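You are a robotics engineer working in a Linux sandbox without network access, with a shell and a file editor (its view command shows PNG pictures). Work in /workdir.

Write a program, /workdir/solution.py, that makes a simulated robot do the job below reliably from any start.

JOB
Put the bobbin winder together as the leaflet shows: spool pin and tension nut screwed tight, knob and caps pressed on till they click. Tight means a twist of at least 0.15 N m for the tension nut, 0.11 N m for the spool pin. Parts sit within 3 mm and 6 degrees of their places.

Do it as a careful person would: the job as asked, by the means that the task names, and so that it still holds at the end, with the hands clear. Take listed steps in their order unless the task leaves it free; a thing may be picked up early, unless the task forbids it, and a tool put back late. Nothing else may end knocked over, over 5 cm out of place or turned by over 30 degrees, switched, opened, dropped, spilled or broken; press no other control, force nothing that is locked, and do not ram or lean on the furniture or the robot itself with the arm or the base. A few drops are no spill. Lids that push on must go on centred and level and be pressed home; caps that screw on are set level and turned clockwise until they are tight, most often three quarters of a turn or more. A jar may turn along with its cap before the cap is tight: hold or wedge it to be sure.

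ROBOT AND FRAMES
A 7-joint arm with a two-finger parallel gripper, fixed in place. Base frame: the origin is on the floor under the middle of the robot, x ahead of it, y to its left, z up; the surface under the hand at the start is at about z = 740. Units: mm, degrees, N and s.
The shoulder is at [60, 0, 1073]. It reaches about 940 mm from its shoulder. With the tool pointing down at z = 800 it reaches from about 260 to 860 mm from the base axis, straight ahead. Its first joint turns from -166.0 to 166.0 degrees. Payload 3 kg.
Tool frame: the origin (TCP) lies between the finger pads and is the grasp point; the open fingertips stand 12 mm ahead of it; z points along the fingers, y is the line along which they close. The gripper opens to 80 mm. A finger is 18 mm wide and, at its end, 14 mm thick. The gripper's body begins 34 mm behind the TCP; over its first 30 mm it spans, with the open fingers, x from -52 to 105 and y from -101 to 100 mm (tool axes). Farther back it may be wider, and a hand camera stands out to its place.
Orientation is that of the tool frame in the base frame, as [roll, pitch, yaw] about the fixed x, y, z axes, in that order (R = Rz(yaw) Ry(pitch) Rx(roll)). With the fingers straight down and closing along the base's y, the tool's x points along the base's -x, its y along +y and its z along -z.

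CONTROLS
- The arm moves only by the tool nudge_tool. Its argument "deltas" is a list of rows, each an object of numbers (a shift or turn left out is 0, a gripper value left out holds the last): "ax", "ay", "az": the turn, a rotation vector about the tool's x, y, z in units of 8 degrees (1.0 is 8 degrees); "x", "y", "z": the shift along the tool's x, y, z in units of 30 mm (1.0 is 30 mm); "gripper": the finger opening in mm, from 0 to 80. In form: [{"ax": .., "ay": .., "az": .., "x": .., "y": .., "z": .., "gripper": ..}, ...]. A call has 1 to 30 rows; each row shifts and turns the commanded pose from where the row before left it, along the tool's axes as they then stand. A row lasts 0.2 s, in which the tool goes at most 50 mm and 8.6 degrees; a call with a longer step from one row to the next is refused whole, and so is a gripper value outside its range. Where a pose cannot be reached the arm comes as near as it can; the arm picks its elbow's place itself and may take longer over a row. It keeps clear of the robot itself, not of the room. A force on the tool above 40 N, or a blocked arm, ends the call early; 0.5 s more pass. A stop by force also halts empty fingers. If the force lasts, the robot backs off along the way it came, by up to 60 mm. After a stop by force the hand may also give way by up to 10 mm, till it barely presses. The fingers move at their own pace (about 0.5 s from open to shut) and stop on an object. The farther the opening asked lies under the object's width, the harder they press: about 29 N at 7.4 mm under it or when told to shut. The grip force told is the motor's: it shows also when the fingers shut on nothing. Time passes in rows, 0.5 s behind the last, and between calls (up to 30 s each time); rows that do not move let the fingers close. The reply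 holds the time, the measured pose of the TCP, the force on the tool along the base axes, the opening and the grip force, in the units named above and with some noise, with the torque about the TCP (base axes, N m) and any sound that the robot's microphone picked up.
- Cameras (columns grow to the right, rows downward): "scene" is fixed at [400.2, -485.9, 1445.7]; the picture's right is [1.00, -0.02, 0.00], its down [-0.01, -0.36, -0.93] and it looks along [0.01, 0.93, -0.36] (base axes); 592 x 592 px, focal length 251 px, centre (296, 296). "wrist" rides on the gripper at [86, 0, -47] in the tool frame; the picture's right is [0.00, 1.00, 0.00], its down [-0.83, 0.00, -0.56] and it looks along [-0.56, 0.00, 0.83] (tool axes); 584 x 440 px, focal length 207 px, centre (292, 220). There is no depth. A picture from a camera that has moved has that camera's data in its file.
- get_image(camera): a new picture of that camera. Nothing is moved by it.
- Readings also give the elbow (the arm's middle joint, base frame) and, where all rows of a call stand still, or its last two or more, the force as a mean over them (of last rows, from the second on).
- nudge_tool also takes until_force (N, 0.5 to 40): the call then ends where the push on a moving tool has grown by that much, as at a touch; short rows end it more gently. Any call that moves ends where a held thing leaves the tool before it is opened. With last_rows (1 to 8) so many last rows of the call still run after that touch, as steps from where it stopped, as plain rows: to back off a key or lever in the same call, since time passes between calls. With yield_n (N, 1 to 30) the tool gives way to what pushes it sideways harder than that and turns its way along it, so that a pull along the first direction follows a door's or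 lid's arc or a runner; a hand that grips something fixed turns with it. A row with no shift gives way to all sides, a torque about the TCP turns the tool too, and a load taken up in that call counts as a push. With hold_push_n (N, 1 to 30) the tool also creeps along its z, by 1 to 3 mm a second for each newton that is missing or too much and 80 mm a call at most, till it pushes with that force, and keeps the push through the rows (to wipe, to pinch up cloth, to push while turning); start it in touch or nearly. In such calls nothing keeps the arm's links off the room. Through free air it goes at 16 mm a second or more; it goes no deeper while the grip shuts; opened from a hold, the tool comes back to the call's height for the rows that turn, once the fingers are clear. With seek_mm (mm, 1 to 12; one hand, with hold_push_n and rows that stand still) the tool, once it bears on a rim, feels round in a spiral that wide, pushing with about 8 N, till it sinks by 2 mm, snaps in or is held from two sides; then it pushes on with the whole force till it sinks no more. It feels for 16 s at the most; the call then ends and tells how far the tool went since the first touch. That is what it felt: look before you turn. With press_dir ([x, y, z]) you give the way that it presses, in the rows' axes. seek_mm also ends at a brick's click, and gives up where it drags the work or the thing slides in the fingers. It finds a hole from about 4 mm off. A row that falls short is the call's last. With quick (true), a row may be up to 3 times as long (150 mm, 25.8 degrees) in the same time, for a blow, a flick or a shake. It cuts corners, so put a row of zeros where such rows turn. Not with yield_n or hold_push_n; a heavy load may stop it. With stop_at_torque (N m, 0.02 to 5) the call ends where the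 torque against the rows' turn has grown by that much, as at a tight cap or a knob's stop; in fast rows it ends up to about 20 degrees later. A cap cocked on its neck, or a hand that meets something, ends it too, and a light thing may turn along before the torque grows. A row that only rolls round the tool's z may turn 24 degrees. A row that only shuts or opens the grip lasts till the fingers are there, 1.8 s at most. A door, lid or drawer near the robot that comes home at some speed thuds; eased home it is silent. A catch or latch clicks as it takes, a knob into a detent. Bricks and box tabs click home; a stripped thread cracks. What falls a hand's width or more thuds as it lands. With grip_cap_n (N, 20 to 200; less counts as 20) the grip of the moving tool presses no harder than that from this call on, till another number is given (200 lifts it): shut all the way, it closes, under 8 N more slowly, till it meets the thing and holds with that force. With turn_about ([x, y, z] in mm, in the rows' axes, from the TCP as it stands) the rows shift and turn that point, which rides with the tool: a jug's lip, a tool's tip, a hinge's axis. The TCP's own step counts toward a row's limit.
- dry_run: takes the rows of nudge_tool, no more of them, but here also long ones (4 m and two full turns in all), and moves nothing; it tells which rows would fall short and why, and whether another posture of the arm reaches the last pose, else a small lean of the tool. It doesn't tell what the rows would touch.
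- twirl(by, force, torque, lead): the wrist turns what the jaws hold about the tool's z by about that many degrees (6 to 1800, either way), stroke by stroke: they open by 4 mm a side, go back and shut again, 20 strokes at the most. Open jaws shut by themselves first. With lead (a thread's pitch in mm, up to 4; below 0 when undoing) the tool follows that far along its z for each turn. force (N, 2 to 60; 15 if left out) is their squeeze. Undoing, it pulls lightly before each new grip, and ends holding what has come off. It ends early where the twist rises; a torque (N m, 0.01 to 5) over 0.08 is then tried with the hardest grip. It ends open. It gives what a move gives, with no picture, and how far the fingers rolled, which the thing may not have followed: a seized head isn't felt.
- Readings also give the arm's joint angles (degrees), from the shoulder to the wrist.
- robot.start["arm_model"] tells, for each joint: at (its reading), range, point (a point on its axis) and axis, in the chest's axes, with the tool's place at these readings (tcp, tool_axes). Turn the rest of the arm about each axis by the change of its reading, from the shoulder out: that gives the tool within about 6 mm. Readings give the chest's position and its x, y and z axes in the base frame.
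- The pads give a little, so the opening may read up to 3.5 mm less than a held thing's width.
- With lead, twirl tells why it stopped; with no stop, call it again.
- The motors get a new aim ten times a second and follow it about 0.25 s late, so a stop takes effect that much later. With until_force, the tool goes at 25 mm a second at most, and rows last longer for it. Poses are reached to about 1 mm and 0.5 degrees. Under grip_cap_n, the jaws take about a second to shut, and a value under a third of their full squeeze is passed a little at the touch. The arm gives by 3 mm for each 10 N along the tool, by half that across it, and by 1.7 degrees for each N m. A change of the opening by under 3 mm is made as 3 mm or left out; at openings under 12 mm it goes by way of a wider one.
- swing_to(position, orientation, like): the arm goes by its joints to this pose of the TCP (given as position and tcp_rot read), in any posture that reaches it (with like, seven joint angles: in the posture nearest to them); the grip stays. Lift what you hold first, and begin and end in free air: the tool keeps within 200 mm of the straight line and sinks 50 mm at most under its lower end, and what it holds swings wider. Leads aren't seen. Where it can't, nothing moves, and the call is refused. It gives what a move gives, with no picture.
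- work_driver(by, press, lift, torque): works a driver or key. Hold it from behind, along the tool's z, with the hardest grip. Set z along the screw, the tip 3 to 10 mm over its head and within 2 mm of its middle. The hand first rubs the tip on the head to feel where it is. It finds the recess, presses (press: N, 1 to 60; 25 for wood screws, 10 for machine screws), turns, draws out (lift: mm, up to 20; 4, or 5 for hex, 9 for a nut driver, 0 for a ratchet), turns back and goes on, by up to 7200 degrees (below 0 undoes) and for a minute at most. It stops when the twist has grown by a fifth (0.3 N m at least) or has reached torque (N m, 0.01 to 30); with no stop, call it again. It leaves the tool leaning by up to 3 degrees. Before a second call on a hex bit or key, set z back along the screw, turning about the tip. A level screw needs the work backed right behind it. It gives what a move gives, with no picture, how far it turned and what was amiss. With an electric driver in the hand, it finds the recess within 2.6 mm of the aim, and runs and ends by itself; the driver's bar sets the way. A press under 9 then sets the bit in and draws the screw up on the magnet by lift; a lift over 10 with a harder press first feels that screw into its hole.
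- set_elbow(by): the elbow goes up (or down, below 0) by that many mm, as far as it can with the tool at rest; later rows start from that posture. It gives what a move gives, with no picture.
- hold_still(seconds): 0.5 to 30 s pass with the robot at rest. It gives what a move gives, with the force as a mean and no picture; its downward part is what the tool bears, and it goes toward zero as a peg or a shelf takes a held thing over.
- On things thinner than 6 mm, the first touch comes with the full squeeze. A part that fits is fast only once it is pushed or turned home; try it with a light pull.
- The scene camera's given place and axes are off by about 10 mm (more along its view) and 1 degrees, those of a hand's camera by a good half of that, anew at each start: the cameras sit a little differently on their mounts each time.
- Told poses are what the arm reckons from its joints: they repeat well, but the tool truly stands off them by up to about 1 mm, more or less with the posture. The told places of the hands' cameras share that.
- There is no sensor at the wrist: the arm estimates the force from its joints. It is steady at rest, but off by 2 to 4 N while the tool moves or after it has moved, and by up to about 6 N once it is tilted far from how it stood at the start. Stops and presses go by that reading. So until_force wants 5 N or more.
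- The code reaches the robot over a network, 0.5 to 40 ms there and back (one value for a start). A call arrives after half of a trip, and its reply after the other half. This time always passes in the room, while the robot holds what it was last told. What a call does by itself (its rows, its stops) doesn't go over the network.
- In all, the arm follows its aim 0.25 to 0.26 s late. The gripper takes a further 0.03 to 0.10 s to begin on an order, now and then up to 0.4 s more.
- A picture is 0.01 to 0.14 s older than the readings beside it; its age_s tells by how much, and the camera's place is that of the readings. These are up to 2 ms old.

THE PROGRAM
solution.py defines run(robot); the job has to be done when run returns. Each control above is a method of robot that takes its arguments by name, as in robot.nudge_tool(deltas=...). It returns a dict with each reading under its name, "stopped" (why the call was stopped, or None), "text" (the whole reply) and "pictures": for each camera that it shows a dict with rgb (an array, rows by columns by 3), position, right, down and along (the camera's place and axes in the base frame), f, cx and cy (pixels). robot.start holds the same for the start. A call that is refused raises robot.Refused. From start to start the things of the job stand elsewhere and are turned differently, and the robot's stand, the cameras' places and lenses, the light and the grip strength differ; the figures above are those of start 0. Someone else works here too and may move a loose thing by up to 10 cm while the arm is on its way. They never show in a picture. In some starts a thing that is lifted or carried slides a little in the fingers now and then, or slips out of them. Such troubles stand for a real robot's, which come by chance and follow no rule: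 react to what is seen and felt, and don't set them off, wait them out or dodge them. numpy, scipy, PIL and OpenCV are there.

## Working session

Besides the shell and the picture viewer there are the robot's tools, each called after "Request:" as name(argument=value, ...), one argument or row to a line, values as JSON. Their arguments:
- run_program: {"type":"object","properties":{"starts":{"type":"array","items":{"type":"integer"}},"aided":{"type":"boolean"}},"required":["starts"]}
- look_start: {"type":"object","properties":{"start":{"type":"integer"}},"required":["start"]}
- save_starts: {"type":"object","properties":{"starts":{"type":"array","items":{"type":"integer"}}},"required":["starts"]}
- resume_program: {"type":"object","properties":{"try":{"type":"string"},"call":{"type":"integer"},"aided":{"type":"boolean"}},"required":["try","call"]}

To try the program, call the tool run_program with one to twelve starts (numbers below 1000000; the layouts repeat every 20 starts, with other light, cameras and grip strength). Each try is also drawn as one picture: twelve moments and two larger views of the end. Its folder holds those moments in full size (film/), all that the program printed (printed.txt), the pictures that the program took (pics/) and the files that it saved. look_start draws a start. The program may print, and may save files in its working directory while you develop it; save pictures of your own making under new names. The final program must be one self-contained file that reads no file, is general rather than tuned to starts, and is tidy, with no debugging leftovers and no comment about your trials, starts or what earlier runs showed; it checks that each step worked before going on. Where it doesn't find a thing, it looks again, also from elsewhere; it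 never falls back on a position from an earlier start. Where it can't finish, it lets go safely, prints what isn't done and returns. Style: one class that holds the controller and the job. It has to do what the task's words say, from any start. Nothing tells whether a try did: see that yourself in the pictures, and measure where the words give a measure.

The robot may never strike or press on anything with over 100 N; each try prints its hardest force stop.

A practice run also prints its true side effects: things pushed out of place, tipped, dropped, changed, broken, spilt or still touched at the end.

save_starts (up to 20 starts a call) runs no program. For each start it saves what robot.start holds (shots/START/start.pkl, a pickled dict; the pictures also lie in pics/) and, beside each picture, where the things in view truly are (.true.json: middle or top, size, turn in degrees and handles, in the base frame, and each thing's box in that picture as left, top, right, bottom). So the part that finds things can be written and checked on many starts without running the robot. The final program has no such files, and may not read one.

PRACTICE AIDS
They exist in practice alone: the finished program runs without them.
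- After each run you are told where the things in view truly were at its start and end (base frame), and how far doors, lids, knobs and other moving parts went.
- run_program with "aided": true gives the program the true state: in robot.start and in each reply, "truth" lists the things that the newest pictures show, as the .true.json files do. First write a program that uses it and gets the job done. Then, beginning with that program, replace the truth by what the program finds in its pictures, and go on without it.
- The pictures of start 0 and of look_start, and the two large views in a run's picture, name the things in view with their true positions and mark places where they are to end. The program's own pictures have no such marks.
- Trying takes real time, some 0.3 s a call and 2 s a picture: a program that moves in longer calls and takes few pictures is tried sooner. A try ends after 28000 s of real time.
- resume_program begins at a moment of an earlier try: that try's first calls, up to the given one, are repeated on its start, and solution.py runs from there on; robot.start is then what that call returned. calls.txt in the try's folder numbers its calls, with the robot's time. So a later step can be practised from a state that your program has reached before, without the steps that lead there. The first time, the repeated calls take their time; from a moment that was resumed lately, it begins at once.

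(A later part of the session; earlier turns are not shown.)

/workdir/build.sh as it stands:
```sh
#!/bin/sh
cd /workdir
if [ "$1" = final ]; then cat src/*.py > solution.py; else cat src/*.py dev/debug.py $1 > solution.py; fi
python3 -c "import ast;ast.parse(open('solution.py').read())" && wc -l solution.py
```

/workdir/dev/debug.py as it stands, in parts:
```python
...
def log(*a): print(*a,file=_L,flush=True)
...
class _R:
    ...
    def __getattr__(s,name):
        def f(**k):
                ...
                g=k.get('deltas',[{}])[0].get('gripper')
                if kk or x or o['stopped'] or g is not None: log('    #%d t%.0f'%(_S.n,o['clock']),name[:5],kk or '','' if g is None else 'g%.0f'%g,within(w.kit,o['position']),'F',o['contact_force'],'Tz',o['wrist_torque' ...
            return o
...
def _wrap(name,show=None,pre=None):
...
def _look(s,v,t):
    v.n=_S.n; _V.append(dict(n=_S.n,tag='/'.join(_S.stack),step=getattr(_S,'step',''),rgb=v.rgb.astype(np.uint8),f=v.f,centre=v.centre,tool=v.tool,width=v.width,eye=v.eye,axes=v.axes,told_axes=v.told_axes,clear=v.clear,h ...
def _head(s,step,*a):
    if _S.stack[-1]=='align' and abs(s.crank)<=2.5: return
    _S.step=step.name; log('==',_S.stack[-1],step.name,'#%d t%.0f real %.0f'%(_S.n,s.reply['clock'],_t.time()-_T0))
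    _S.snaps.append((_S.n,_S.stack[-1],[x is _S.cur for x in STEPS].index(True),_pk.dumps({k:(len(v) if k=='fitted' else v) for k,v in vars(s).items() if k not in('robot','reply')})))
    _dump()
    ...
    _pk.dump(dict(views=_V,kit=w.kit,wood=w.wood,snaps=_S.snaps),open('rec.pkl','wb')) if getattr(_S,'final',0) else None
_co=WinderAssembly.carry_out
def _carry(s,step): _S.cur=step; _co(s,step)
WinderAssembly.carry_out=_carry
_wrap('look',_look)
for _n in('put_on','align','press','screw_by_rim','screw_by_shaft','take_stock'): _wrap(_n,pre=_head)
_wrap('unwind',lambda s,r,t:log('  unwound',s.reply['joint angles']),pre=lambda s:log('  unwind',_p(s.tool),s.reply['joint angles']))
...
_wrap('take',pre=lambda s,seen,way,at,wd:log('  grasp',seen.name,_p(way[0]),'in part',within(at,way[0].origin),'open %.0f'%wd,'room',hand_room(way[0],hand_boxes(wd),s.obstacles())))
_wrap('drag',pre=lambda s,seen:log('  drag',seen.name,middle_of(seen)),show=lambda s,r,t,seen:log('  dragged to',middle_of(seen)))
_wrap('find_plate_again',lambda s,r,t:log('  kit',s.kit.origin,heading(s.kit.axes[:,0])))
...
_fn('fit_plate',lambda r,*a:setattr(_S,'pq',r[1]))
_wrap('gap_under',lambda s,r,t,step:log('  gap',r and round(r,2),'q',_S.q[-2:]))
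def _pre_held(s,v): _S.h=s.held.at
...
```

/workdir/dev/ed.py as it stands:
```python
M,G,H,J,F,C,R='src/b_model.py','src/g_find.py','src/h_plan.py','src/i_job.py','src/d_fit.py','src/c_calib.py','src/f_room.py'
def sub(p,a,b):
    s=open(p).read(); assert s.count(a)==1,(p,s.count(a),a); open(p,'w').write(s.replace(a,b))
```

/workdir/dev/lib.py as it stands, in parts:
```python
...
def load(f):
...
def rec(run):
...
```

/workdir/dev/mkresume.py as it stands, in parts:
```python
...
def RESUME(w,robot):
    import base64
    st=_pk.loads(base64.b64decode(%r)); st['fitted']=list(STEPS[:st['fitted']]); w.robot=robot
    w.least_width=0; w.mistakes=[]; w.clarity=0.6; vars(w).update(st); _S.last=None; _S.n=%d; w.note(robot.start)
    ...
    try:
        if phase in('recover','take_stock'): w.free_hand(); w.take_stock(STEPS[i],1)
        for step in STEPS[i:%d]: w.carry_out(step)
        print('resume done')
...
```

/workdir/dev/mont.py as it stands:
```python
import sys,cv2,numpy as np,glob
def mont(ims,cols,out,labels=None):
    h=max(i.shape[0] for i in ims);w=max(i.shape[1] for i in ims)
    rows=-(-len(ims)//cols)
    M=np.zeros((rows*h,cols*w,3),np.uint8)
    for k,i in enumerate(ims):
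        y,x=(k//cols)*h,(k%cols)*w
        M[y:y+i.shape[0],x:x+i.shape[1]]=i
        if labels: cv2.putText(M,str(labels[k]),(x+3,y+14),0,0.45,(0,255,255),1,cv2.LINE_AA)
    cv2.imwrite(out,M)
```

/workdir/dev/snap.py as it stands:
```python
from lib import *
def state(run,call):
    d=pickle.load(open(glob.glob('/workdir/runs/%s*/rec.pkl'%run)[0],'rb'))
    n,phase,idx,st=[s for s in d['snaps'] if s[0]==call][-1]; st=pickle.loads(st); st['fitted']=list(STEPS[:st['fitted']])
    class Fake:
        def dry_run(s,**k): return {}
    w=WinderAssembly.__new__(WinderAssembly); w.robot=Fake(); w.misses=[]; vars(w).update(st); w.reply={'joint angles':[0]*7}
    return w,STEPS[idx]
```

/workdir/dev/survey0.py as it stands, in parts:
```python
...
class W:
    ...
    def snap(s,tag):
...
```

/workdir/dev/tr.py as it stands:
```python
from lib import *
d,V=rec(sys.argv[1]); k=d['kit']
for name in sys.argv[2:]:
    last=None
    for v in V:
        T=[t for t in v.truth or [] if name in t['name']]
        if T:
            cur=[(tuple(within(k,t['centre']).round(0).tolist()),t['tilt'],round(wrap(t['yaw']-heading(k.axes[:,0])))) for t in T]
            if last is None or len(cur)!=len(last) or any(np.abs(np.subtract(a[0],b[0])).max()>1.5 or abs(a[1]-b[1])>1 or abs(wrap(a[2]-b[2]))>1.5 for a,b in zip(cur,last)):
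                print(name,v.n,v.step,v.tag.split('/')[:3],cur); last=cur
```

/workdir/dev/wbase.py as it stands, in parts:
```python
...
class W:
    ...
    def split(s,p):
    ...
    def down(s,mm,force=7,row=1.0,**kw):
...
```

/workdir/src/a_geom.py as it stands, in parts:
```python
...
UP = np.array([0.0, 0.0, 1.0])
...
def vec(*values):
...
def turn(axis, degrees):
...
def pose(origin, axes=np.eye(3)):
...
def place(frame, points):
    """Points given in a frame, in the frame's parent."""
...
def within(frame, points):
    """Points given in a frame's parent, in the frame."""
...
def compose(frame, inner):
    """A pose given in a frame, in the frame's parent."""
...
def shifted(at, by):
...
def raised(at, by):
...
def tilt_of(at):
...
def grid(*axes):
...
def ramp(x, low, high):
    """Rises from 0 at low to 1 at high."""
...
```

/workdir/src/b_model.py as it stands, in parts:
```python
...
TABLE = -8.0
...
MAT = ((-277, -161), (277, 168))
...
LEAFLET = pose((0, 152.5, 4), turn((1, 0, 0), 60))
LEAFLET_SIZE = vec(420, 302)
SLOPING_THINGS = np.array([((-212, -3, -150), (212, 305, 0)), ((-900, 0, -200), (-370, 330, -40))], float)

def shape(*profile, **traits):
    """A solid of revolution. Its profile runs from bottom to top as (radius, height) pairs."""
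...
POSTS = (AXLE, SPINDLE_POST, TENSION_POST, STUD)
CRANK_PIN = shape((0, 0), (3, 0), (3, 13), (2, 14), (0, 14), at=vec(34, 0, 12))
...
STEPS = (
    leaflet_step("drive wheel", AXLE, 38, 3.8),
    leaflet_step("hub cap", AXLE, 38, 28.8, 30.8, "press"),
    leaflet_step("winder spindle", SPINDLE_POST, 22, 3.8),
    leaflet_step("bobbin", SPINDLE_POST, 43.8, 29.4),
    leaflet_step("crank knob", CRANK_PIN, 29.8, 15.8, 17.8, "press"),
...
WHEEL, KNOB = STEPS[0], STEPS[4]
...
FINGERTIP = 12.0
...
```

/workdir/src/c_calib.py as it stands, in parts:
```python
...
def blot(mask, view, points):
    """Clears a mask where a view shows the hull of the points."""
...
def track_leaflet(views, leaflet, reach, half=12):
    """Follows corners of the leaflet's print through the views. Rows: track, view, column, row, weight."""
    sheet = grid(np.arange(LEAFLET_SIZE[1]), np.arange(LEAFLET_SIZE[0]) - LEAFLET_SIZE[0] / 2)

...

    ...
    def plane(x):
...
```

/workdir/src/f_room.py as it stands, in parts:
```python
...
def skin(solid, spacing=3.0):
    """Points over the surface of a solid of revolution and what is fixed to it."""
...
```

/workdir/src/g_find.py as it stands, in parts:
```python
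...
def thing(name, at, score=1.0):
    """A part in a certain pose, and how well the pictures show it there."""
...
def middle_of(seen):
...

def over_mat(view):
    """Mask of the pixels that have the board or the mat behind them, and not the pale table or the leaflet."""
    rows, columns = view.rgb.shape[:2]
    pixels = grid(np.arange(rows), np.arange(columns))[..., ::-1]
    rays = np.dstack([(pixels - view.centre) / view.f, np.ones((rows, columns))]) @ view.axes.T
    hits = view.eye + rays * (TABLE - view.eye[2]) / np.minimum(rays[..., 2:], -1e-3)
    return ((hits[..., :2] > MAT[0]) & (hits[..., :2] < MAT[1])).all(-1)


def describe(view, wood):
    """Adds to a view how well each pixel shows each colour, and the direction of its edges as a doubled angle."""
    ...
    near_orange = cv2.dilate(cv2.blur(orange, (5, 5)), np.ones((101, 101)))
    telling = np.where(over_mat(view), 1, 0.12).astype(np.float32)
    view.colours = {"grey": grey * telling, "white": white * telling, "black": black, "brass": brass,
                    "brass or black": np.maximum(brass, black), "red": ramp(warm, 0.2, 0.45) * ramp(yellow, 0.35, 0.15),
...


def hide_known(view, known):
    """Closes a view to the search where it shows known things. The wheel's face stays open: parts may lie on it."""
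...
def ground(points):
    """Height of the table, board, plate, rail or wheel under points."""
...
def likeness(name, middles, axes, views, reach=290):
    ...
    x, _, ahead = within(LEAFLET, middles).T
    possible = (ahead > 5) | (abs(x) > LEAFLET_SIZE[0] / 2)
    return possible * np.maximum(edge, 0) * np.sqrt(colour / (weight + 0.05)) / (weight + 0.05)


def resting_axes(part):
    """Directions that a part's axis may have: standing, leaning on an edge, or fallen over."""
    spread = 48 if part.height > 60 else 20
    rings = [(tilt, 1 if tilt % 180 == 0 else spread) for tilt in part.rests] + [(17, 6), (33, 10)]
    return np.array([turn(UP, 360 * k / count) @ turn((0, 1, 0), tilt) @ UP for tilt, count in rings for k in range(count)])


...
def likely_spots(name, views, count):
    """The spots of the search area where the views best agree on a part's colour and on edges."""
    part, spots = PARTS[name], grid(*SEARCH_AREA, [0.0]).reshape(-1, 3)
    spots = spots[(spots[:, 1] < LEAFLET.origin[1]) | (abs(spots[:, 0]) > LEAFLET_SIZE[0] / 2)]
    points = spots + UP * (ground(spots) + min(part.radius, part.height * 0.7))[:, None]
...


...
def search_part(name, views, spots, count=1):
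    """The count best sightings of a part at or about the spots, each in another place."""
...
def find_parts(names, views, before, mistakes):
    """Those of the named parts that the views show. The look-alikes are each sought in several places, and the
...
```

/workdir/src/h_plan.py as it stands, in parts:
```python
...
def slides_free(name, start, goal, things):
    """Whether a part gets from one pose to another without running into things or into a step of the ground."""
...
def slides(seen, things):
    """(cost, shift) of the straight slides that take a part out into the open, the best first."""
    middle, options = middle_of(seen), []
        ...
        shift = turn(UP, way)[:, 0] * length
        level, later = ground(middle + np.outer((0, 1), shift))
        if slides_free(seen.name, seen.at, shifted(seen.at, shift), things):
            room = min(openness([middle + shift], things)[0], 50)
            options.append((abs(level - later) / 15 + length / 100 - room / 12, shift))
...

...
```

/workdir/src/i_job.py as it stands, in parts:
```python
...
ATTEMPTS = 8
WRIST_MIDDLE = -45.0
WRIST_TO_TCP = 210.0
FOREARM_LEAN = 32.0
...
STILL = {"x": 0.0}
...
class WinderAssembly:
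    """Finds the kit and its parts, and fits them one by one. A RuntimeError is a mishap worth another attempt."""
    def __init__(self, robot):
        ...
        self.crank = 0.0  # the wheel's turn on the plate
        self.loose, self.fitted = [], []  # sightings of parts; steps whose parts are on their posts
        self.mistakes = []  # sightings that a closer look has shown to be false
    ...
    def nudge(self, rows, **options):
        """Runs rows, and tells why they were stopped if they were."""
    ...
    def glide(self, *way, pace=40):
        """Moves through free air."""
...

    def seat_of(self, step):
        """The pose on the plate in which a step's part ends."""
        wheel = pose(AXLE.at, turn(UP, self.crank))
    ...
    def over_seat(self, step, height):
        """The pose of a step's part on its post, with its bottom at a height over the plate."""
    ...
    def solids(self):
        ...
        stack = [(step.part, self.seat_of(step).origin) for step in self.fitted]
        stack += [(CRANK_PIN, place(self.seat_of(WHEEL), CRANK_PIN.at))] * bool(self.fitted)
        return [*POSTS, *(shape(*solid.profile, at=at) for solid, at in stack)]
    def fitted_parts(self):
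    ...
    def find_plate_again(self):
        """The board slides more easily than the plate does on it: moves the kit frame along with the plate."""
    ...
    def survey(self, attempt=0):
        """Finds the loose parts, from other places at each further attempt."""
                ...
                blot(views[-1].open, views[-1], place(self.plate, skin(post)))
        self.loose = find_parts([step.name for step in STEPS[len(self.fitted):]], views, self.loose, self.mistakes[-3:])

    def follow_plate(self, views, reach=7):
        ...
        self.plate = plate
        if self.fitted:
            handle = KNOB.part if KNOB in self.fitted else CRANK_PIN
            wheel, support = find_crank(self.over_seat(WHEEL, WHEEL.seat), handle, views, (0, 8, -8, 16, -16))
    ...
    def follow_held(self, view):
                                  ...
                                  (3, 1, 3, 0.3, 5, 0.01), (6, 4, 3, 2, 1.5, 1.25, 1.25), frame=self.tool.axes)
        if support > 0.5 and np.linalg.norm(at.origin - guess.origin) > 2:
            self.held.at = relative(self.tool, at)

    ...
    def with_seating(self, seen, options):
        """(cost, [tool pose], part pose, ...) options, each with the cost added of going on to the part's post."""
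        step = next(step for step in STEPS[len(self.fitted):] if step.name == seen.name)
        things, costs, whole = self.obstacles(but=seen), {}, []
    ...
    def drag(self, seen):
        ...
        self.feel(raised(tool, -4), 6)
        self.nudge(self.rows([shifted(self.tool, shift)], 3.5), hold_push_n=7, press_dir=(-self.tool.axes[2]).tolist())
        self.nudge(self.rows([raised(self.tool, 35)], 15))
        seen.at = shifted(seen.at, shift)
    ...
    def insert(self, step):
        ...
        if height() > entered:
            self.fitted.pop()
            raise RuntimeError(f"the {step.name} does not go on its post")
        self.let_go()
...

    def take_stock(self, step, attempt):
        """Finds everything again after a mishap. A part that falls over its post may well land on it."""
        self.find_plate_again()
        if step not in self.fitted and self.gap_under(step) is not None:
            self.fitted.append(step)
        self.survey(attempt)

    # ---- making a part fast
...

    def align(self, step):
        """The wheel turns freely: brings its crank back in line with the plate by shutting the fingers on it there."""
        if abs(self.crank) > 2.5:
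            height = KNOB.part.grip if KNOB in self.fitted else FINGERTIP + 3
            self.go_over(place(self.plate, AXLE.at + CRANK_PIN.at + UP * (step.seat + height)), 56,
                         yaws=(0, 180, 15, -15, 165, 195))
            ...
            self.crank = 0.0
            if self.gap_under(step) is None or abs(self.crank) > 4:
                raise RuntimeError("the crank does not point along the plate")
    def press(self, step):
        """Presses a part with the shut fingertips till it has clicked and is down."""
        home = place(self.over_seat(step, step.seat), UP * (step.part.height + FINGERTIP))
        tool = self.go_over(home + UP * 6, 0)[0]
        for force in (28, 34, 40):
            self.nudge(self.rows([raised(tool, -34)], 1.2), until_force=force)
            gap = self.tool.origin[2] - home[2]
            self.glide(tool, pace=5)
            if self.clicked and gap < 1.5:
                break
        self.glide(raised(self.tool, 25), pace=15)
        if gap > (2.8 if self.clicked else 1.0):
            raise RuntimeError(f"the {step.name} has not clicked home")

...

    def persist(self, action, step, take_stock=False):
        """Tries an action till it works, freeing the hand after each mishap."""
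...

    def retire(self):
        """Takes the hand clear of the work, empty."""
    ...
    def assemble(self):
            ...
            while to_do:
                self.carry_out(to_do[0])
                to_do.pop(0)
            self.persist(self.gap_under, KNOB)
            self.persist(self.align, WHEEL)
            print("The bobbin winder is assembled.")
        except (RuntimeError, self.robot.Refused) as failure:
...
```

View /workdir/v/a.png

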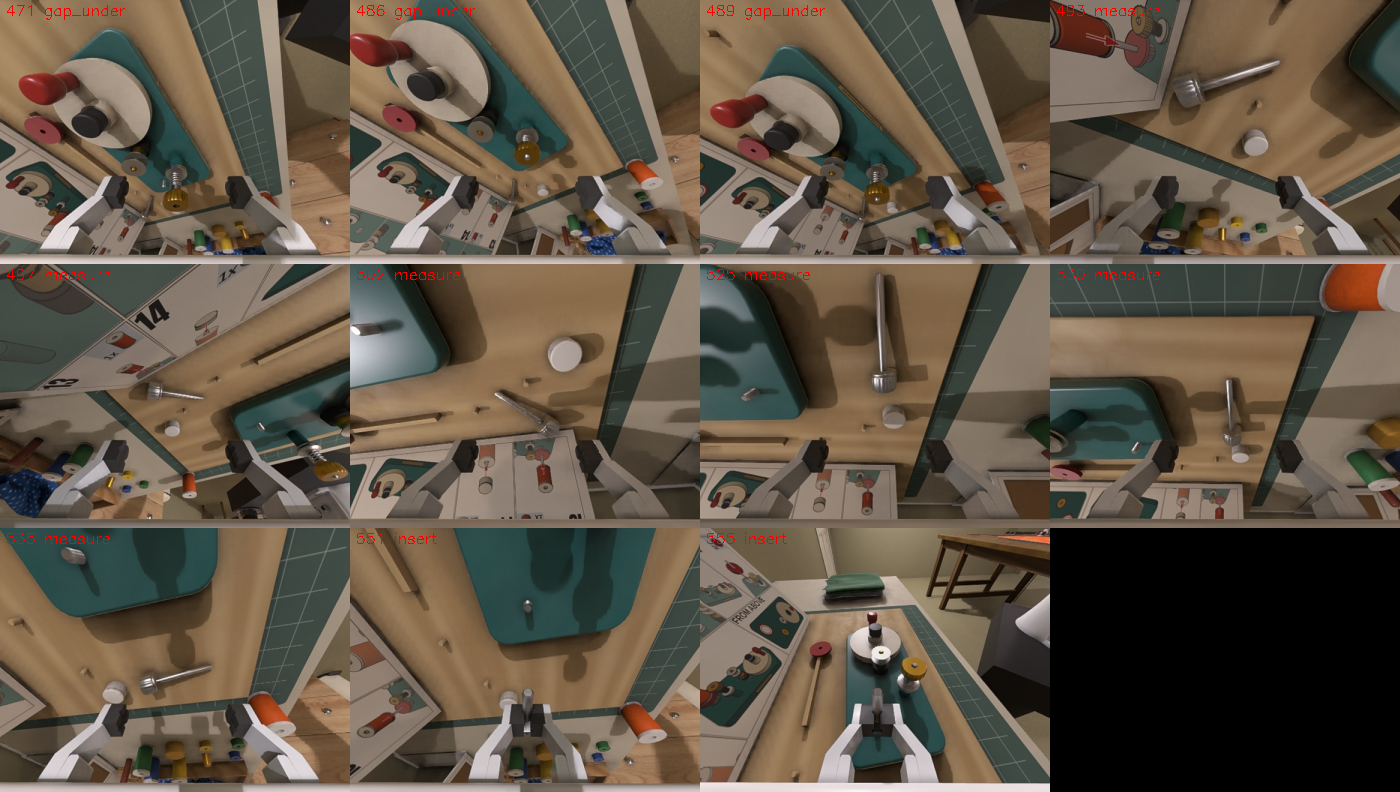

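```bash
cd /workdir; cat > dev/_e.py <<'E'
exec(open('dev/ed.py').read())
# --- finding
sub(G,'''def over_mat(view):
    """Mask of the pixels that have the board or the mat behind them, and not the pale table or the leaflet."""
    rows, columns = view.rgb.shape[:2]
    pixels = grid(np.arange(rows), np.arange(columns))[..., ::-1]
    rays = np.dstack([(pixels - view.centre) / view.f, np.ones((rows, columns))]) @ view.axes.T
    hits = view.eye + rays * (TABLE - view.eye[2]) / np.minimum(rays[..., 2:], -1e-3)
    return ((hits[..., :2] > MAT[0]) & (hits[..., :2] < MAT[1])).all(-1)
''','''def backed_by(view, plane, corners):
    """Mask of the pixels that have a rectangle of a plane behind them."""
    rows, columns = view.rgb.shape[:2]
    pixels, eye = grid(np.arange(rows), np.arange(columns))[..., ::-1], within(plane, view.eye)
    rays = np.dstack([(pixels - view.centre) / view.f, np.ones((rows, columns))]) @ view.axes.T @ plane.axes
    hits = eye[:2] - rays[..., :2] * eye[2] / np.minimum(rays[..., 2:], -1e-3)
    return ((hits > corners[0]) & (hits < corners[1])).all(-1)


def weight_of_pale(view, smooth):
    """How much a pale pixel tells: all on the mat, little before the leaflet, on the table as far as it stands out."""
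    contrast = np.linalg.norm(np.log((smooth + 4) / (cv2.medianBlur(np.uint8(smooth), 61) + 4.0)), axis=-1)
    on_table = ramp(contrast, 0.06, 0.25) * ~backed_by(view, LEAFLET, LEAFLET_CORNERS)
    return np.float32(np.maximum(backed_by(view, pose(UP * TABLE), MAT), 0.12 + 0.88 * on_table))
''')
sub(G,"    telling = np.where(over_mat(view), 1, 0.12).astype(np.float32)\n","    telling = weight_of_pale(view, smooth)\n")
sub(M,"LEAFLET_SIZE = vec(420, 302)\n","LEAFLET_CORNERS = ((-210, 0), (210, 302))\n")
sub(C,"sheet = grid(np.arange(LEAFLET_SIZE[1]), np.arange(LEAFLET_SIZE[0]) - LEAFLET_SIZE[0] / 2)","sheet = grid(*[np.arange(*ends, dtype=float) for ends in np.transpose(LEAFLET_CORNERS)[::-1]])")
sub(G,"abs(x) > LEAFLET_SIZE[0] / 2)","abs(x) > LEAFLET_CORNERS[1][0])")
sub(G,"abs(spots[:, 0]) > LEAFLET_SIZE[0] / 2)","abs(spots[:, 0]) > LEAFLET_CORNERS[1][0])")
sub(G,'''    """Directions that a part's axis may have: standing, leaning on an edge, or fallen over."""
''','''    """Directions that a part's axis may have: standing, leaning on an edge, or fallen over."""
''')
sub(G,'''    return np.array([turn(UP, 360 * k / count) @ turn((0, 1, 0), tilt) @ UP for tilt, count in rings for k in range(count)])
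''','''    rings += [(55, 12), (76, 16)] * bool(part.height < part.radius / 2)
    return np.array([turn(UP, 360 * k / count) @ turn((0, 1, 0), tilt) @ UP
                     for tilt, count in rings for k in range(count)])
''')
# --- slides stay on their level, but for the very end
sub(H,'''        level, later = ground(middle + np.outer((0, 1), shift))
        if slides_free(seen.name, seen.at, shifted(seen.at, shift), things):
''','''        level, late, later = ground(middle + np.outer((0, 1 - 22 / length, 1), shift))
        if late == level and slides_free(seen.name, seen.at, shifted(seen.at, shift), things):
''')
sub(H,'''"""(cost, shift) of the straight slides that take a part out into the open, the best first."""''','''"""(cost, shift) of the straight slides that take a part into the open, or just over an edge; the best first."""''')
sub(J,'''        self.nudge(self.rows([shifted(self.tool, shift)], 3.5), hold_push_n=7, press_dir=(-self.tool.axes[2]).tolist())
''','''        pressing = raised(self.tool, -8 * ARM_GIVE)
        self.nudge(self.rows([pressing, shifted(pressing, shift)], 3.6))
''')
sub(J,"WRIST_MIDDLE = -45.0\n","ARM_GIVE = 0.3  # mm per N along the tool\nWRIST_MIDDLE = -45.0\n")
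# --- press
sub(J,'''        """Presses a part with the shut fingertips till it has clicked and is down."""
        home = place(self.over_seat(step, step.seat), UP * (step.part.height + FINGERTIP))
        tool = self.go_over(home + UP * 6, 0)[0]
        for force in (28, 34, 40):
            self.nudge(self.rows([raised(tool, -34)], 1.2), until_force=force)
            gap = self.tool.origin[2] - home[2]
            self.glide(tool, pace=5)
            if self.clicked and gap < 1.5:
                break
        self.glide(raised(self.tool, 25), pace=15)
        if gap > (2.8 if self.clicked else 1.0):
''','''        """Presses a part with the shut fingertips, each time harder and for a moment, till it clicks and is down."""
        home = place(self.over_seat(step, step.seat), UP * (step.part.height + FINGERTIP))
        tool = self.go_over(home + UP * (step.rest - step.seat + 4), 0)[0]
        for force in (28, 34, 38, 44):
            self.nudge(self.rows([raised(tool, -4 - force * ARM_GIVE)], 1.5) + [STILL] * 4)
            gap = self.tool.origin[2] - home[2]
            self.glide(tool, pace=5)
            if self.clicked and gap < 1.2:
                break
        self.glide(raised(self.tool, 25), pace=15)
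        if gap > (2.6 if self.clicked else 0.5):
''')
# --- parts that come off, and parts that are not what they seemed
sub(J,"self.loose, self.fitted = [], []  # sightings of parts; steps whose parts are on their posts","self.loose, self.fitted = [], []  # sightings of parts; steps whose parts are on their posts")
sub(J,'''    def seat_of(self, step):
''','''    def unfitted(self):
        return [step for step in STEPS if step not in self.fitted]

    def seat_of(self, step):
''')
sub(J,"CRANK_PIN.at))] * bool(self.fitted)","CRANK_PIN.at))] * (WHEEL in self.fitted)")
sub(J,"find_parts([step.name for step in STEPS[len(self.fitted):]], views","find_parts([step.name for step in self.unfitted()], views")
sub(J,"        if self.fitted:\n            handle","        if WHEEL in self.fitted:\n            handle")
sub(J,"next(step for step in STEPS[len(self.fitted):] if","next(step for step in self.unfitted() if")
sub(J,'''        if support > 0.5 and np.linalg.norm(at.origin - guess.origin) > 2:
''','''        if support < 0.22:
            self.mistakes.append(thing(self.held.name, compose(self.taken_from, self.held.at)))
            raise RuntimeError(f"what is in the fingers does not look like the {self.held.name}")
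        if support > 0.5 and np.linalg.norm(at.origin - guess.origin) > 2:
''')
sub(J,'''            self.fitted.pop()
            raise RuntimeError(f"the {step.name} does not go''','''            self.fitted.remove(step)
            raise RuntimeError(f"the {step.name} does not go''')
sub(J,'''            self.fitted.pop()
            raise RuntimeError(f"the {step.name} is not on''','''            self.fitted.remove(step)
            raise RuntimeError(f"the {step.name} is not on''')
sub(J,'''    def take_stock(self, step, attempt):
        """Finds everything again after a mishap. A part that falls over its post may well land on it."""
        self.find_plate_again()
        if step not in self.fitted and self.gap_under(step) is not None:
            self.fitted.append(step)
        self.survey(attempt)
''','''    def inspect(self, last):
        """Sees which parts, up to the last step's, are on their posts: one that falls may well land there,
        and one that nothing holds down may be knocked off."""
        covered = []
        for step in STEPS[STEPS.index(last)::-1]:
            is_fast = step.finish and step is not last
            if not is_fast and not any(post is step.post for post in covered):
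                on_post = self.gap_under(step) is not None
                self.fitted = [other for other in self.fitted if other is not step] + [step] * on_post
            covered += [step.post] * (step in self.fitted)

    def take_stock(self, step, attempt):
        """Finds everything again after a mishap."""
        self.find_plate_again()
        self.inspect(step)
        if any(due not in self.fitted for due in STEPS[:STEPS.index(step) + 1]):
            self.survey(attempt)
''')
sub(J,'''    def align(self, step):
''','''    def align(self):
''')
sub(J,'''AXLE.at + CRANK_PIN.at + UP * (step.seat + height)), 56,''','''AXLE.at + CRANK_PIN.at + UP * (WHEEL.seat + height)), 56,''')
sub(J,"            if self.gap_under(step) is None or abs(self.crank) > 4:","            if self.gap_under(WHEEL) is None or abs(self.crank) > 4:")
s=open(J).read(); a=s.index("    def persist("); b=s.index("    def retire(")
s=s[:a]+'''    def catch_up(self, step):
        """Puts back any part that has come off and is due before a step's."""
        for due in STEPS[:STEPS.index(step)]:
            if due not in self.fitted:
                self.put_on(due)

    def carry_out(self, step):
        finishes = {"press": self.press, "screw by the rim": self.screw_by_rim,
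                    "screw by the shaft": self.screw_by_shaft}
        self.catch_up(step)
        self.put_on(step)
        if step.finish:
            finishes[step.finish](step)

    def check_over(self, last):
        """The last look: every part is still on its post, and the crank points along the plate."""
        self.catch_up(last)
        self.inspect(last)
        if self.unfitted():
            raise RuntimeError(f"the {self.unfitted()[0].name} has come off")
        self.gap_under(KNOB)
        self.align()

    def persist(self, action, step):
        """Tries an action till it works, freeing the hand and taking stock after each mishap."""
        self.clicked, self.mistakes = False, []
        for attempt in range(ATTEMPTS):
            try:
                if attempt:
                    self.free_hand()
                    self.take_stock(step, attempt)
                return action(step)
            except (RuntimeError, self.robot.Refused) as mishap:
                print(f"{step.name}: {mishap}")
        raise RuntimeError(f"no way was found to fit the {step.name}")

'''+s[b:]
open(J,'w').write(s)
sub(J,'''                self.carry_out(to_do[0])
                to_do.pop(0)
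            self.persist(self.gap_under, KNOB)
            self.persist(self.align, WHEEL)
''','''                self.persist(self.carry_out, to_do[0])
                self.persist(lambda _: self.align(), to_do.pop(0))
            self.persist(self.check_over, STEPS[-1])
''')
E
python3 dev/_e.py && grep -n "LEAFLET_SIZE" src/*; cat dev/det.py | head -40
```

```text
from lib import *
TN={'spool':'orange spool','bobbin':'steel bobbin'}
def detect(V):
    wood=wood_colour(V)
    for v in V:
        describe(v,wood)
        for p in POSTS: blot(v.open,v,skin(p))
    return find_parts([s.name for s in STEPS],V)
if __name__=='__main__':
  F=files(); F=[f for f in F if lay(f)%20 in map(int,sys.argv[1:])] or F
  for f in F:
    d,V,k=load(f); V=[v for v in V if v.tag=='survey']; T=truths(d); s=''; t0=time.time()
    R=detect(V); pickle.dump(R,open(f[:-4]+'_det.pkl','wb'))
    for r in R:
        n=r.name; c=place(k,middle_of(r)); t=min([t for t in T if t['name']==TN.get(n,n)],key=lambda t:np.linalg.norm(t['centre']-c))
        e=np.linalg.norm(t['centre']-c); tl=tilt_of(r.at)
        s+=(' [%s %.2f E%.0f t%.0f/%d]'%(n,r.score,e,tl,t['tilt']) if e>4 or abs(tl-t['tilt'])>16 else '')
    print(lay(f),len(R),['%.2f'%r.score for r in R if r.name in('spool','tension spring')],'min %.2f'%min(r.score for r in R),s,'%.0fs'%(time.time()-t0),flush=True)
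```

```bash
cd /workdir; cat > dev/_e.py <<'E'
exec(open('dev/ed.py').read())
sub(J,"is_fast = step.finish and step is not last","is_fast = step.finish and step in self.fitted and step is not last")
sub(J,'''            if due not in self.fitted:
                self.put_on(due)
''','''            if due not in self.fitted:
                self.carry_out(due)
''')
sub(J,'''        if any(due not in self.fitted for due in STEPS[:STEPS.index(step) + 1]):
            self.survey(attempt)
''','''        self.survey(attempt)
''')
D='dev/debug.py'
sub(D,"(len(v) if k=='fitted' else v)","([STEPS.index(x) for x in v] if k=='fitted' else v)")
sub(D,"fitted=len(s.fitted),","fitted=[STEPS.index(x) for x in s.fitted],")
sub(D,'''def _head(s,step,*a):
    if _S.stack[-1]=='align' and abs(s.crank)<=2.5: return
''','''def _head(s,step=WHEEL,*a):
    if _S.stack[-1]=='align' and abs(s.crank)<=2.5: return
''')
sub(D,'''_co=WinderAssembly.carry_out
def _carry(s,step): _S.cur=step; _co(s,step)
WinderAssembly.carry_out=_carry
''','''_co=WinderAssembly.persist
def _carry(s,action,step): _S.cur=step; _co(s,action,step)
WinderAssembly.persist=_carry
''')
sub(D,"'screw_by_shaft','take_stock'):","'screw_by_shaft','take_stock','check_over'):")
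sub(D,"log('  gap',r and round(r,2),'q',_S.q[-2:])","log('  gap',r and round(r,2),'q',_S.q[-len(np.arange(step.seat,step.rest+4,3)):],step.name.split()[-1])")
sub(D,"_wrap('drag',pre=","_wrap('press',lambda s,r,t,step:log('  pressed',s.clicked))\n_wrap('drag',pre=")
sub(D,"if kk or x or o['stopped'] or g is not None:","if kk or x or o['stopped'] or g is not None or abs(o['contact_force'][2])>12:")
sub(D,"_wrap('press',lambda s,r,t,step:log('  pressed',s.clicked))\n","")
fit="[STEPS[i] for i in (range(st['fitted']) if isinstance(st['fitted'],int) else st['fitted'])]"
sub('dev/snap.py',"list(STEPS[:st['fitted']])",fit)
sub('dev/mkresume.py',"list(STEPS[:st['fitted']])",fit)
sub('dev/mkresume.py',"for step in STEPS[i:%d]: w.carry_out(step)","for step in STEPS[i:%d]: w.persist(w.carry_out,step); w.persist(lambda _:w.align(),step)\n        w.persist(w.check_over,step) if step is STEPS[-1] else 0")
E
python3 dev/_e.py; cat > dev/det2.py <<'E'
# det2.py srcdir out runs... : reruns find_parts on every recorded survey
import glob,pickle,sys,time
for f in sorted(glob.glob(sys.argv[1]+'/*.py')): exec(open(f).read())
TN={'spool':'orange spool','bobbin':'steel bobbin'}; out={}
for f in [f for r in sys.argv[3:] for f in sorted(glob.glob('/workdir/runs/%s*/rec.pkl'%r))]:
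    d=pickle.load(open(f,'rb')); S=[SimpleNamespace(**v) for v in d['views'] if 'survey' in v['tag'].split('/')]
    for i in range(0,len(S)-9,10):
        V=S[i:i+10]; v0=V[0]; w=WinderAssembly.__new__(WinderAssembly); w.plate=v0.plate; w.crank=v0.crank
        w.fitted=[STEPS[k] for k in (range(v0.fitted) if isinstance(v0.fitted,int) else v0.fitted)]
        if len({v.fitted if isinstance(v.fitted,int) else len(v.fitted) for v in V})>1: continue
        if f.split('/')[-2]=='023_start211' and v0.n>430: w.fitted.pop(3)
        T={}
        for v in V:
            v.rgb=v.rgb.astype(np.float32); describe(v,d['wood']); hide_known(v,w.fitted_parts())
            for p in POSTS: blot(v.open,v,place(w.plate,skin(p)))
            for t in v.truth or []: T[(t['name'],tuple(np.round(np.array(t['centre'])/6)))]=(t['name'],within(v.kit,t['centre']),t['tilt'])
        names=[s.name for s in STEPS if s not in w.fitted]; t=time.process_time(); R=find_parts(names,V,[],[]); res=[]
        for r in R:
            e=[(np.linalg.norm(c-middle_of(r)),tl) for n,c,tl in T.values() if n==TN.get(r.name,r.name)]
            res.append((r.name,middle_of(r),tilt_of(r.at),r.score,min(e) if e else None))
        out[f.split('/')[-2],v0.n]=(names,res,list(T.values()),time.process_time()-t)
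        for v in V: vars(v).clear()
    pickle.dump(out,open(sys.argv[2],'wb'))
E
(OMP_NUM_THREADS=1 OPENBLAS_NUM_THREADS=1 python3 dev/det2.py old/src_023 /tmp/det_old.pkl 023 020 021 > /tmp/o.txt 2>&1 &) ; (OMP_NUM_THREADS=1 OPENBLAS_NUM_THREADS=1 python3 dev/det2.py src /tmp/det_new.pkl 023 020 021 > /tmp/n.txt 2>&1 &); sleep 560; cat /tmp/o.txt /tmp/n.txt; python3 -c "
import pickle; print([len(pickle.load(open('/tmp/det_%s.pkl'%k,'rb'))) for k in('old','new')])"
```

```text
Traceback (most recent call last):
  File "/workdir/dev/det2.py", line 16, in <module>
    for t in v.truth or []: T[(t['name'],tuple(np.round(np.array(t['centre'])/6)))]=(t['name'],within(v.kit,t['centre']),t['tilt'])
                                                                                                      ^^^^^
AttributeError: 'types.SimpleNamespace' object has no attribute 'kit'
Traceback (most recent call last):
  File "/workdir/dev/det2.py", line 16, in <module>
    for t in v.truth or []: T[(t['name'],tuple(np.round(np.array(t['centre'])/6)))]=(t['name'],within(v.kit,t['centre']),t['tilt'])
                                                                                                      ^^^^^
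AttributeError: 'types.SimpleNamespace' object has no attribute 'kit'
[29, 29]
```

```bash
cd /workdir; cat > dev/det_cmp.py <<'E'
import pickle,sys,numpy as np
np.set_printoptions(precision=0,suppress=True)
A,B=[pickle.load(open(f,'rb')) for f in sys.argv[1:3]]; same=0
def s(r): return '%s %s t%.0f %.2f%s'%(r[0],r[1],r[2],r[3],'' if r[4] is None else ' E%.0f'%r[4][0])
for k in A:
    if k not in B: continue
    a,b=A[k][1],B[k][1]
    un=lambda a,b:[r for r in a if not any(r[0]==q[0] and np.linalg.norm(r[1]-q[1])<6 for q in b)]
    da,db=un(a,b),un(b,a); bad=[r for r in b if r[4] and r[4][0]>8 and not any(r is q for q in db)]
    miss=len(B[k][0])-len(b)
    if da or db or bad or miss: print(k[0][:3],k[0][-3:],k[1],'OLD',*map(s,da),'| NEW',*map(s,db),*(['| both wrong',*map(s,bad)] if bad else []),'missing %d'%miss if miss else '')
    else: same+=1
print('same',same,'time',np.mean([v[3] for v in A.values()]),np.mean([v[3] for v in B.values()]))
E
python3 dev/det_cmp.py /tmp/det_old.pkl /tmp/det_new.pkl; sed -i "s/within(v.kit,t\['centre'\])/within(getattr(v,'kit',d['kit']),t['centre'])/" dev/det2.py
(OMP_NUM_THREADS=1 OPENBLAS_NUM_THREADS=1 python3 dev/det2.py old/src_023 /tmp/det_old2.pkl 021 020 > /tmp/o.txt 2>&1 &) ; (OMP_NUM_THREADS=1 OPENBLAS_NUM_THREADS=1 python3 dev/det2.py src /tmp/det_new2.pkl 021 020 > /tmp/n.txt 2>&1 &); sleep 570; pgrep -f det2 | wc -l
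```

```text
023 200 23 OLD spool cap [-264.  -16.   -1.] t3 0.84 spool pin [-141.  -61.    8.] t98 0.54 bobbin [-26. -94.   5.] t2 0.55 tension disc [ 15. 105.  13.] t1 0.57 tension disc [-40. 105.  13.] t4 0.54 tension spring [-137.  -17.    8.] t7 0.45 | NEW spool cap [-177. -171.    5.] t94 0.49 spool pin [337.  90.  -1.] t93 0.43 bobbin [-264.  -15.   -2.] t2 0.76 tension disc [-26. -94.  11.] t5 0.66 tension disc [283. -23.   3.] t52 0.41 tension spring [-286.  158.   -1.] t82 0.38 
023 200 316 OLD spool pin [-141.  -62.    9.] t97 0.52 tension disc [-40. 104.  13.] t2 0.56 tension disc [ 16. 105.  12.] t3 0.54 tension spring [-138.  -18.    8.] t6 0.49 | NEW spool pin [ -52. -166.    2.] t97 0.37 tension disc [339.  71.   0.] t53 0.51 tension disc [282. -16.  -2.] t40 0.44 tension spring [  -7. -170.    0.] t96 0.51 
023 200 496 OLD spool pin [-141.  -62.    9.] t97 0.53 | NEW spool pin [ -51. -166.    2.] t96 0.37 
023 200 554 OLD spool pin [-141.  -62.    8.] t96 0.52 | NEW spool pin [330.  78.   4.] t104 0.32 
023 200 716 OLD spool pin [-198.   42.    9.] t97 0.47 | NEW spool pin [340.  91.  -0.] t103 0.38 
023 201 23 OLD spool pin [-143.  104.    8.] t97 0.43 bobbin [ 181. -109.    3.] t34 0.66 tension disc [-40. 105.  13.] t2 0.58 tension disc [ 15. 105.  12.] t2 0.53 tension spring [-158.   64.    9.] t1 0.36 | NEW spool pin [336.  85.   2.] t96 0.43 bobbin [338.  52.   4.] t114 0.42 tension disc [ 181. -112.    7.] t33 0.79 tension disc [284. -30.   3.] t52 0.39 tension spring [-286.  106.   -1.] t82 0.44 
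023 202 23 OLD spool pin [-59. -94.   9.] t96 0.52 bobbin [232. -95.   6.] t3 0.59 tension disc [-40. 105.  12.] t2 0.59 tension disc [ 15. 105.  12.] t2 0.56 | NEW spool pin [337.  79.   1.] t93 0.41 bobbin [ 201. -170.    6.] t92 0.36 tension disc [232. -96.  11.] t5 0.68 tension disc [347. -37.   5.] t62 0.51 
023 203 24 OLD spool pin [-165.  -63.    9.] t97 0.49 bobbin [ -30. -120.   -2.] t1 0.68 tension disc [-40. 105.  13.] t1 0.57 tension disc [ 15. 105.  13.] t2 0.57 tension spring [-139.   15.    9.] t4 0.40 | NEW spool pin [339. -13.   0.] t95 0.35 bobbin [  85. -170.    0.] t95 0.38 tension disc [ -30. -120.    3.] t2 0.88 tension disc [283.  -8.   2.] t54 0.42 tension spring [-286.  -41.   -3.] t98 0.36 
023 203 139 OLD spool pin [-165.  -62.    9.] t98 0.46 bobbin [ -30. -120.   -3.] t2 0.71 tension disc [-40. 105.  12.] t1 0.58 tension disc [ 15. 104.  13.] t2 0.54 tension spring [-139.   15.    9.] t6 0.44 | NEW spool pin [  45. -166.    1.] t97 0.30 bobbin [331. -35.   0.] t47 0.49 tension disc [ -30. -120.    3.] t4 0.86 tension disc [349. -38.   7.] t50 0.47 tension spring [-248. -171.   -3.] t102 0.48 
023 204 23 OLD spool pin [-159.  115.    8.] t93 0.41 bobbin [ 236. -102.    4.] t15 0.57 tension disc [-40. 105.  13.] t1 0.56 tension disc [ 15. 105.  13.] t1 0.53 tension spring [-105.  137.   10.] t43 0.33 | NEW spool pin [329.  90.   1.] t91 0.43 bobbin [-217. -169.    4.] t94 0.38 tension disc [ 236. -104.   10.] t6 0.74 tension disc [333.  81.   7.] t65 0.56 tension spring [-286.  160.   -1.] t80 0.42 
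023 205 23 OLD spool cap [-235.   88.    8.] t3 0.60 spool pin [-165.   80.   38.] t0 0.42 bobbin [181. -95.   6.] t2 0.60 tension disc [ 15. 105.  12.] t3 0.59 tension disc [-40. 105.  12.] t3 0.58 | NEW spool cap [-202. -171.    5.] t93 0.48 spool pin [337.  46.   2.] t88 0.36 bobbin [-235.   88.    7.] t3 0.52 tension disc [181. -95.  11.] t2 0.70 tension disc [348. -36.   4.] t62 0.45 
023 206 23 OLD spool pin [-155.  -91.    8.] t100 0.52 bobbin [  67. -119.   -2.] t3 0.69 tension disc [ 15. 105.  12.] t1 0.60 tension disc [-40. 105.  12.] t3 0.60 tension spring [-139.  100.    7.] t9 0.36 | NEW spool pin [338.  48.   1.] t96 0.32 bobbin [339.  -5.   7.] t65 0.39 tension disc [  67. -119.    3.] t4 0.79 tension disc [346. -43.   8.] t64 0.49 tension spring [-286.  160.   -1.] t99 0.42 
023 207 23 OLD spool pin [-116.   94.    8.] t98 0.43 bobbin [ 264. -124.   -2.] t9 0.65 tension disc [-40. 105.  13.] t3 0.52 tension disc [ 15. 105.  13.] t3 0.51 tension spring [-151.  116.    8.] t6 0.34 | NEW spool pin [335.  85.   1.] t96 0.48 bobbin [-188. -170.    4.] t94 0.38 tension disc [ 264. -125.    3.] t1 0.77 tension disc [330. -40.   6.] t52 0.51 tension spring [-169. -171.   -2.] t95 0.57 
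023 207 362 OLD spool pin [-117.   93.    8.] t99 0.41 tension disc [ 15. 104.  13.] t4 0.49 tension spring [-151.  116.    9.] t3 0.38 | NEW spool pin [333. -20.   2.] t102 0.38 tension disc [287. -30.   2.] t62 0.50 tension spring [-231. -171.   -2.] t77 0.46 
023 208 23 OLD spool cap [-252.   17.    4.] t37 0.66 spool pin [-143.  -77.    8.] t98 0.41 tension disc [ 15. 105.  13.] t2 0.59 tension disc [-40. 105.  12.] t2 0.57 tension spring [-177.   89.    7.] t2 0.37 | NEW spool cap [-243. -171.    3.] t91 0.48 spool pin [338.  87.   0.] t93 0.43 tension disc [-251.   17.    4.] t28 0.69 tension disc [334.  56.   4.] t65 0.52 tension spring [-286.  134.   -2.] t86 0.44 
023 208 661 OLD spool cap [ 17. 151.  16.] t50 0.26 | NEW spool cap [-325.   37.   -2.] t3 0.70 
023 208 701 OLD spool cap [81. -2. 49.] t80 0.26 | NEW spool cap [-323.   36.    3.] t47 0.57 
023 208 742 OLD | NEW spool cap [-325.   38.   -1.] t7 0.55 
023 208 785 OLD spool cap [80. -1. 47.] t79 0.23 | NEW spool cap [-326.   37.   -2.] t9 0.57 
023 208 837 OLD spool cap [ 23. 152.  15.] t51 0.26 | NEW spool cap [-325.   37.   -1.] t4 0.71 
023 208 879 OLD spool cap [82. -2. 49.] t76 0.26 | NEW spool cap [  56. -172.    3.] t93 0.48 
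023 208 910 OLD spool cap [ 15. 153.  16.] t55 0.27 | NEW spool cap [-325.   37.   -1.] t4 0.56 
023 209 23 OLD spool pin [-94.  85.   8.] t96 0.51 bobbin [ 261. -105.   -3.] t7 0.66 tension disc [-40. 106.  12.] t1 0.59 tension disc [ 15. 105.  13.] t2 0.56 | NEW spool pin [336.  87.   1.] t94 0.44 bobbin [-163. -169.    2.] t91 0.37 tension disc [ 261. -106.    1.] t2 0.82 tension disc [284. -22.   2.] t53 0.41 
023 209 401 OLD spool pin [-93.  85.   8.] t98 0.52 | NEW spool pin [332.  87.   1.] t95 0.40 
023 210 23 OLD spool pin [-176.  -47.    9.] t95 0.56 bobbin [ 174. -124.   -2.] t10 0.70 tension disc [ 15. 105.  12.] t1 0.58 tension disc [-40. 105.  13.] t2 0.56 tension spring [-106.  106.    8.] t6 0.37 | NEW spool pin [335.  84.   4.] t95 0.44 bobbin [-219. -169.    3.] t91 0.38 tension disc [ 174. -125.    3.] t4 0.85 tension disc [283. -15.   2.] t52 0.43 tension spring [-287.  162.   -2.] t85 0.42 
023 211 23 OLD spool pin [-163.  -57.    9.] t95 0.51 bobbin [215. -68.   5.] t2 0.62 tension disc [-40. 105.  12.] t0 0.60 tension disc [ 15. 105.  13.] t1 0.59 tension spring [-151.  117.    7.] t5 0.32 | NEW spool pin [336.  85.   2.] t94 0.43 bobbin [-162. -169.    6.] t88 0.37 tension disc [216. -67.  10.] t4 0.72 tension disc [330. -39.   4.] t52 0.52 tension spring [-286.  161.   -2.] t81 0.42 
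023 211 375 OLD spool pin [-162.  -56.    8.] t98 0.50 tension disc [ 16. 105.  12.] t1 0.57 tension spring [-150.  117.    7.] t9 0.36 | NEW spool pin [341.  81.   1.] t97 0.40 tension disc [287. -33.   2.] t61 0.51 tension spring [ 241. -171.   -6.] t98 0.46 
023 211 439 OLD spool pin [-163.  -57.    9.] t97 0.52 bobbin [78. -5. 49.] t101 0.31 tension disc [ 15. 105.  12.] t4 0.61 tension disc [25.  1. 47.] t4 0.56 tension spring [-147.  118.    6.] t27 0.35 | NEW spool pin [335.  30.  -1.] t96 0.33 bobbin [287. -35.   2.] t80 0.41 tension disc [348. -68.   2.] t53 0.46 tension disc [-192. -164.    6.] t94 0.48 tension spring [ -87. -170.   -3.] t85 0.50 
same 1 time 14.4019002192069 13.269181787551721
2
```

```bash
cd /workdir; pkill -f det2.py; cat > dev/offmat.py <<'E'
from lib import *
def v1(view,smooth): return ramp(np.linalg.norm(np.log((smooth+4)/(cv2.medianBlur(np.uint8(smooth),61)+4.0)),axis=-1),0.06,0.25)
def v3(view,smooth):
    L=np.log(smooth[...,2]+4); K=[cv2.line(np.zeros((55,55),np.uint8),*[tuple(np.round(27+s*27*turn(UP,a)[:2,0]).astype(int).tolist()) for s in(1,-1)],1) for a in range(0,180,15)]
    b=L-np.max([cv2.morphologyEx(L,cv2.MORPH_OPEN,k) for k in K],0); d=np.min([cv2.morphologyEx(L,cv2.MORPH_CLOSE,k) for k in K],0)-L
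    return ramp(np.maximum(b,d),0.06,0.2)
F={'v1':v1,'v3':v3}[sys.argv[1]]
def weight_of_pale(view,smooth): return np.float32(F(view,smooth)*~backed_by(view,LEAFLET,LEAFLET_CORNERS))
def spots_off(name,views,count):
    s=likely_spots(name,views,10**6); return s[((s[:,:2]<MAT[0])|(s[:,:2]>MAT[1])).any(1)][:count]
for run,ns,names in [('023_start208',(661,742,879),['spool cap']),('021_start127',None,['bobbin'])]+[('023_start%d'%k,(23,),['spool cap','spool pin','bobbin','tension disc','tension spring']) for k in(200,204,205,207,211)]:
    d,V=rec(run); S=[v for v in V if 'survey' in v.tag.split('/')]; del V
    for i in range(0,len(S)-9,10):
        V=S[i:i+10]
        if ns and V[0].n not in ns or not ns and i<len(S)-40: continue
        t=time.process_time()
        for v in V: describe(v,d['wood'])
        t=time.process_time()-t
        print(run[-3:],V[0].n,*['%s %s t%.0f %.2f;'%(n.split()[-1],middle_of(r)[:2].round(),tilt_of(r.at),r.score) for n in names for r in search_part(n,V,spots_off(n,V,500),2 if len(names)==1 else 1)],'%.1fs'%t,flush=True)
E
export OMP_NUM_THREADS=1 OPENBLAS_NUM_THREADS=1; python3 dev/offmat.py v1 > /tmp/v1.txt 2>&1 & python3 dev/offmat.py v3 > /tmp/v3.txt 2>&1; wait; cat /tmp/v1.txt; echo; cat /tmp/v3.txt; python3 dev/tr.py 021_start127 "steel bobbin" | tail -3 | cut -c1-200
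```

```text
208 661 cap [-325.   37.] t3 0.70; cap [ 206. -170.] t82 0.46; 1.7s
208 742 cap [287. -38.] t91 0.38; cap [287. -32.] t91 0.39; 1.5s
208 879 cap [ 115. -172.] t92 0.47; cap [  76. -171.] t93 0.47; 1.6s
127 339 bobbin [339. -22.] t84 0.46; bobbin [ -66. -174.] t92 0.37; 1.3s
127 386 bobbin [ 311. -116.] t3 0.54; bobbin [285. -28.] t92 0.52; 1.5s
127 444 bobbin [-240. -167.] t94 0.37; bobbin [328. -35.] t64 0.39; 1.4s
127 485 bobbin [ -22. -165.] t85 0.37; bobbin [ 108. -165.] t95 0.37; 1.4s
200 23 cap [-177. -171.] t94 0.49; pin [ 204. -167.] t100 0.28; bobbin [-239. -169.] t94 0.37; disc [ 202. -166.] t94 0.42; spring [-169. -171.] t85 0.54; 1.4s
204 23 cap [-216. -171.] t93 0.47; pin [331.  88.] t101 0.42; bobbin [-245. -169.] t93 0.38; disc [334.  74.] t65 0.56; spring [-234. -171.] t86 0.51; 1.4s
205 23 cap [-202. -171.] t93 0.48; pin [-170. -168.] t34 0.27; bobbin [-244. -169.] t93 0.37; disc [-222. -166.] t94 0.41; spring [-286.  160.] t80 0.40; 1.5s
207 23 cap [-204. -171.] t93 0.47; pin [-187. -167.] t98 0.29; bobbin [-247. -169.] t94 0.37; disc [283. -38.] t51 0.42; spring [-192. -172.] t85 0.50; 1.4s
211 23 cap [-231. -172.] t94 0.48; pin [ -44. -168.] t33 0.26; bobbin [ -44. -169.] t92 0.36; disc [-244. -178.] t95 0.42; spring [-286.  159.] t82 0.42; 1.4s

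208 661 cap [-325.   37.] t3 0.70; cap [ 206. -170.] t82 0.46; 1.6s
208 742 cap [287. -38.] t91 0.38; cap [287. -32.] t91 0.39; 1.5s
208 879 cap [ 115. -172.] t92 0.47; cap [  76. -171.] t93 0.47; 1.7s
127 339 bobbin [339. -22.] t84 0.46; bobbin [ -66. -174.] t92 0.37; 1.5s
127 386 bobbin [ 311. -116.] t3 0.54; bobbin [285. -28.] t92 0.52; 1.4s
127 444 bobbin [-240. -167.] t94 0.37; bobbin [328. -35.] t64 0.39; 1.3s
127 485 bobbin [ -22. -165.] t85 0.37; bobbin [ 108. -165.] t95 0.37; 1.4s
200 23 cap [-177. -171.] t94 0.49; pin [ 204. -167.] t100 0.28; bobbin [-239. -169.] t94 0.37; disc [ 202. -166.] t94 0.42; spring [-169. -171.] t85 0.54; 1.4s
204 23 cap [-216. -171.] t93 0.47; pin [331.  88.] t101 0.42; bobbin [-245. -169.] t93 0.38; disc [334.  74.] t65 0.56; spring [-234. -171.] t86 0.51; 1.4s
205 23 cap [-202. -171.] t93 0.48; pin [-170. -168.] t34 0.27; bobbin [-244. -169.] t93 0.37; disc [-222. -166.] t94 0.41; spring [-286.  160.] t80 0.40; 1.4s
207 23 cap [-204. -171.] t93 0.47; pin [-187. -167.] t98 0.29; bobbin [-247. -169.] t94 0.37; disc [283. -38.] t51 0.42; spring [-192. -172.] t85 0.50; 1.3s
211 23 cap [-231. -172.] t94 0.48; pin [ -44. -168.] t33 0.26; bobbin [ -44. -169.] t92 0.36; disc [-244. -178.] t95 0.42; spring [-286.  159.] t82 0.42; 1.4s
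steel bobbin 5  ['calibrate'] [((263.0, -122.0, -4.0), 0, -147)]
steel bobbin 366 bobbin ['put_on', 'fetch'] [((325.0, -112.0, -4.0), 0, -153)]
```

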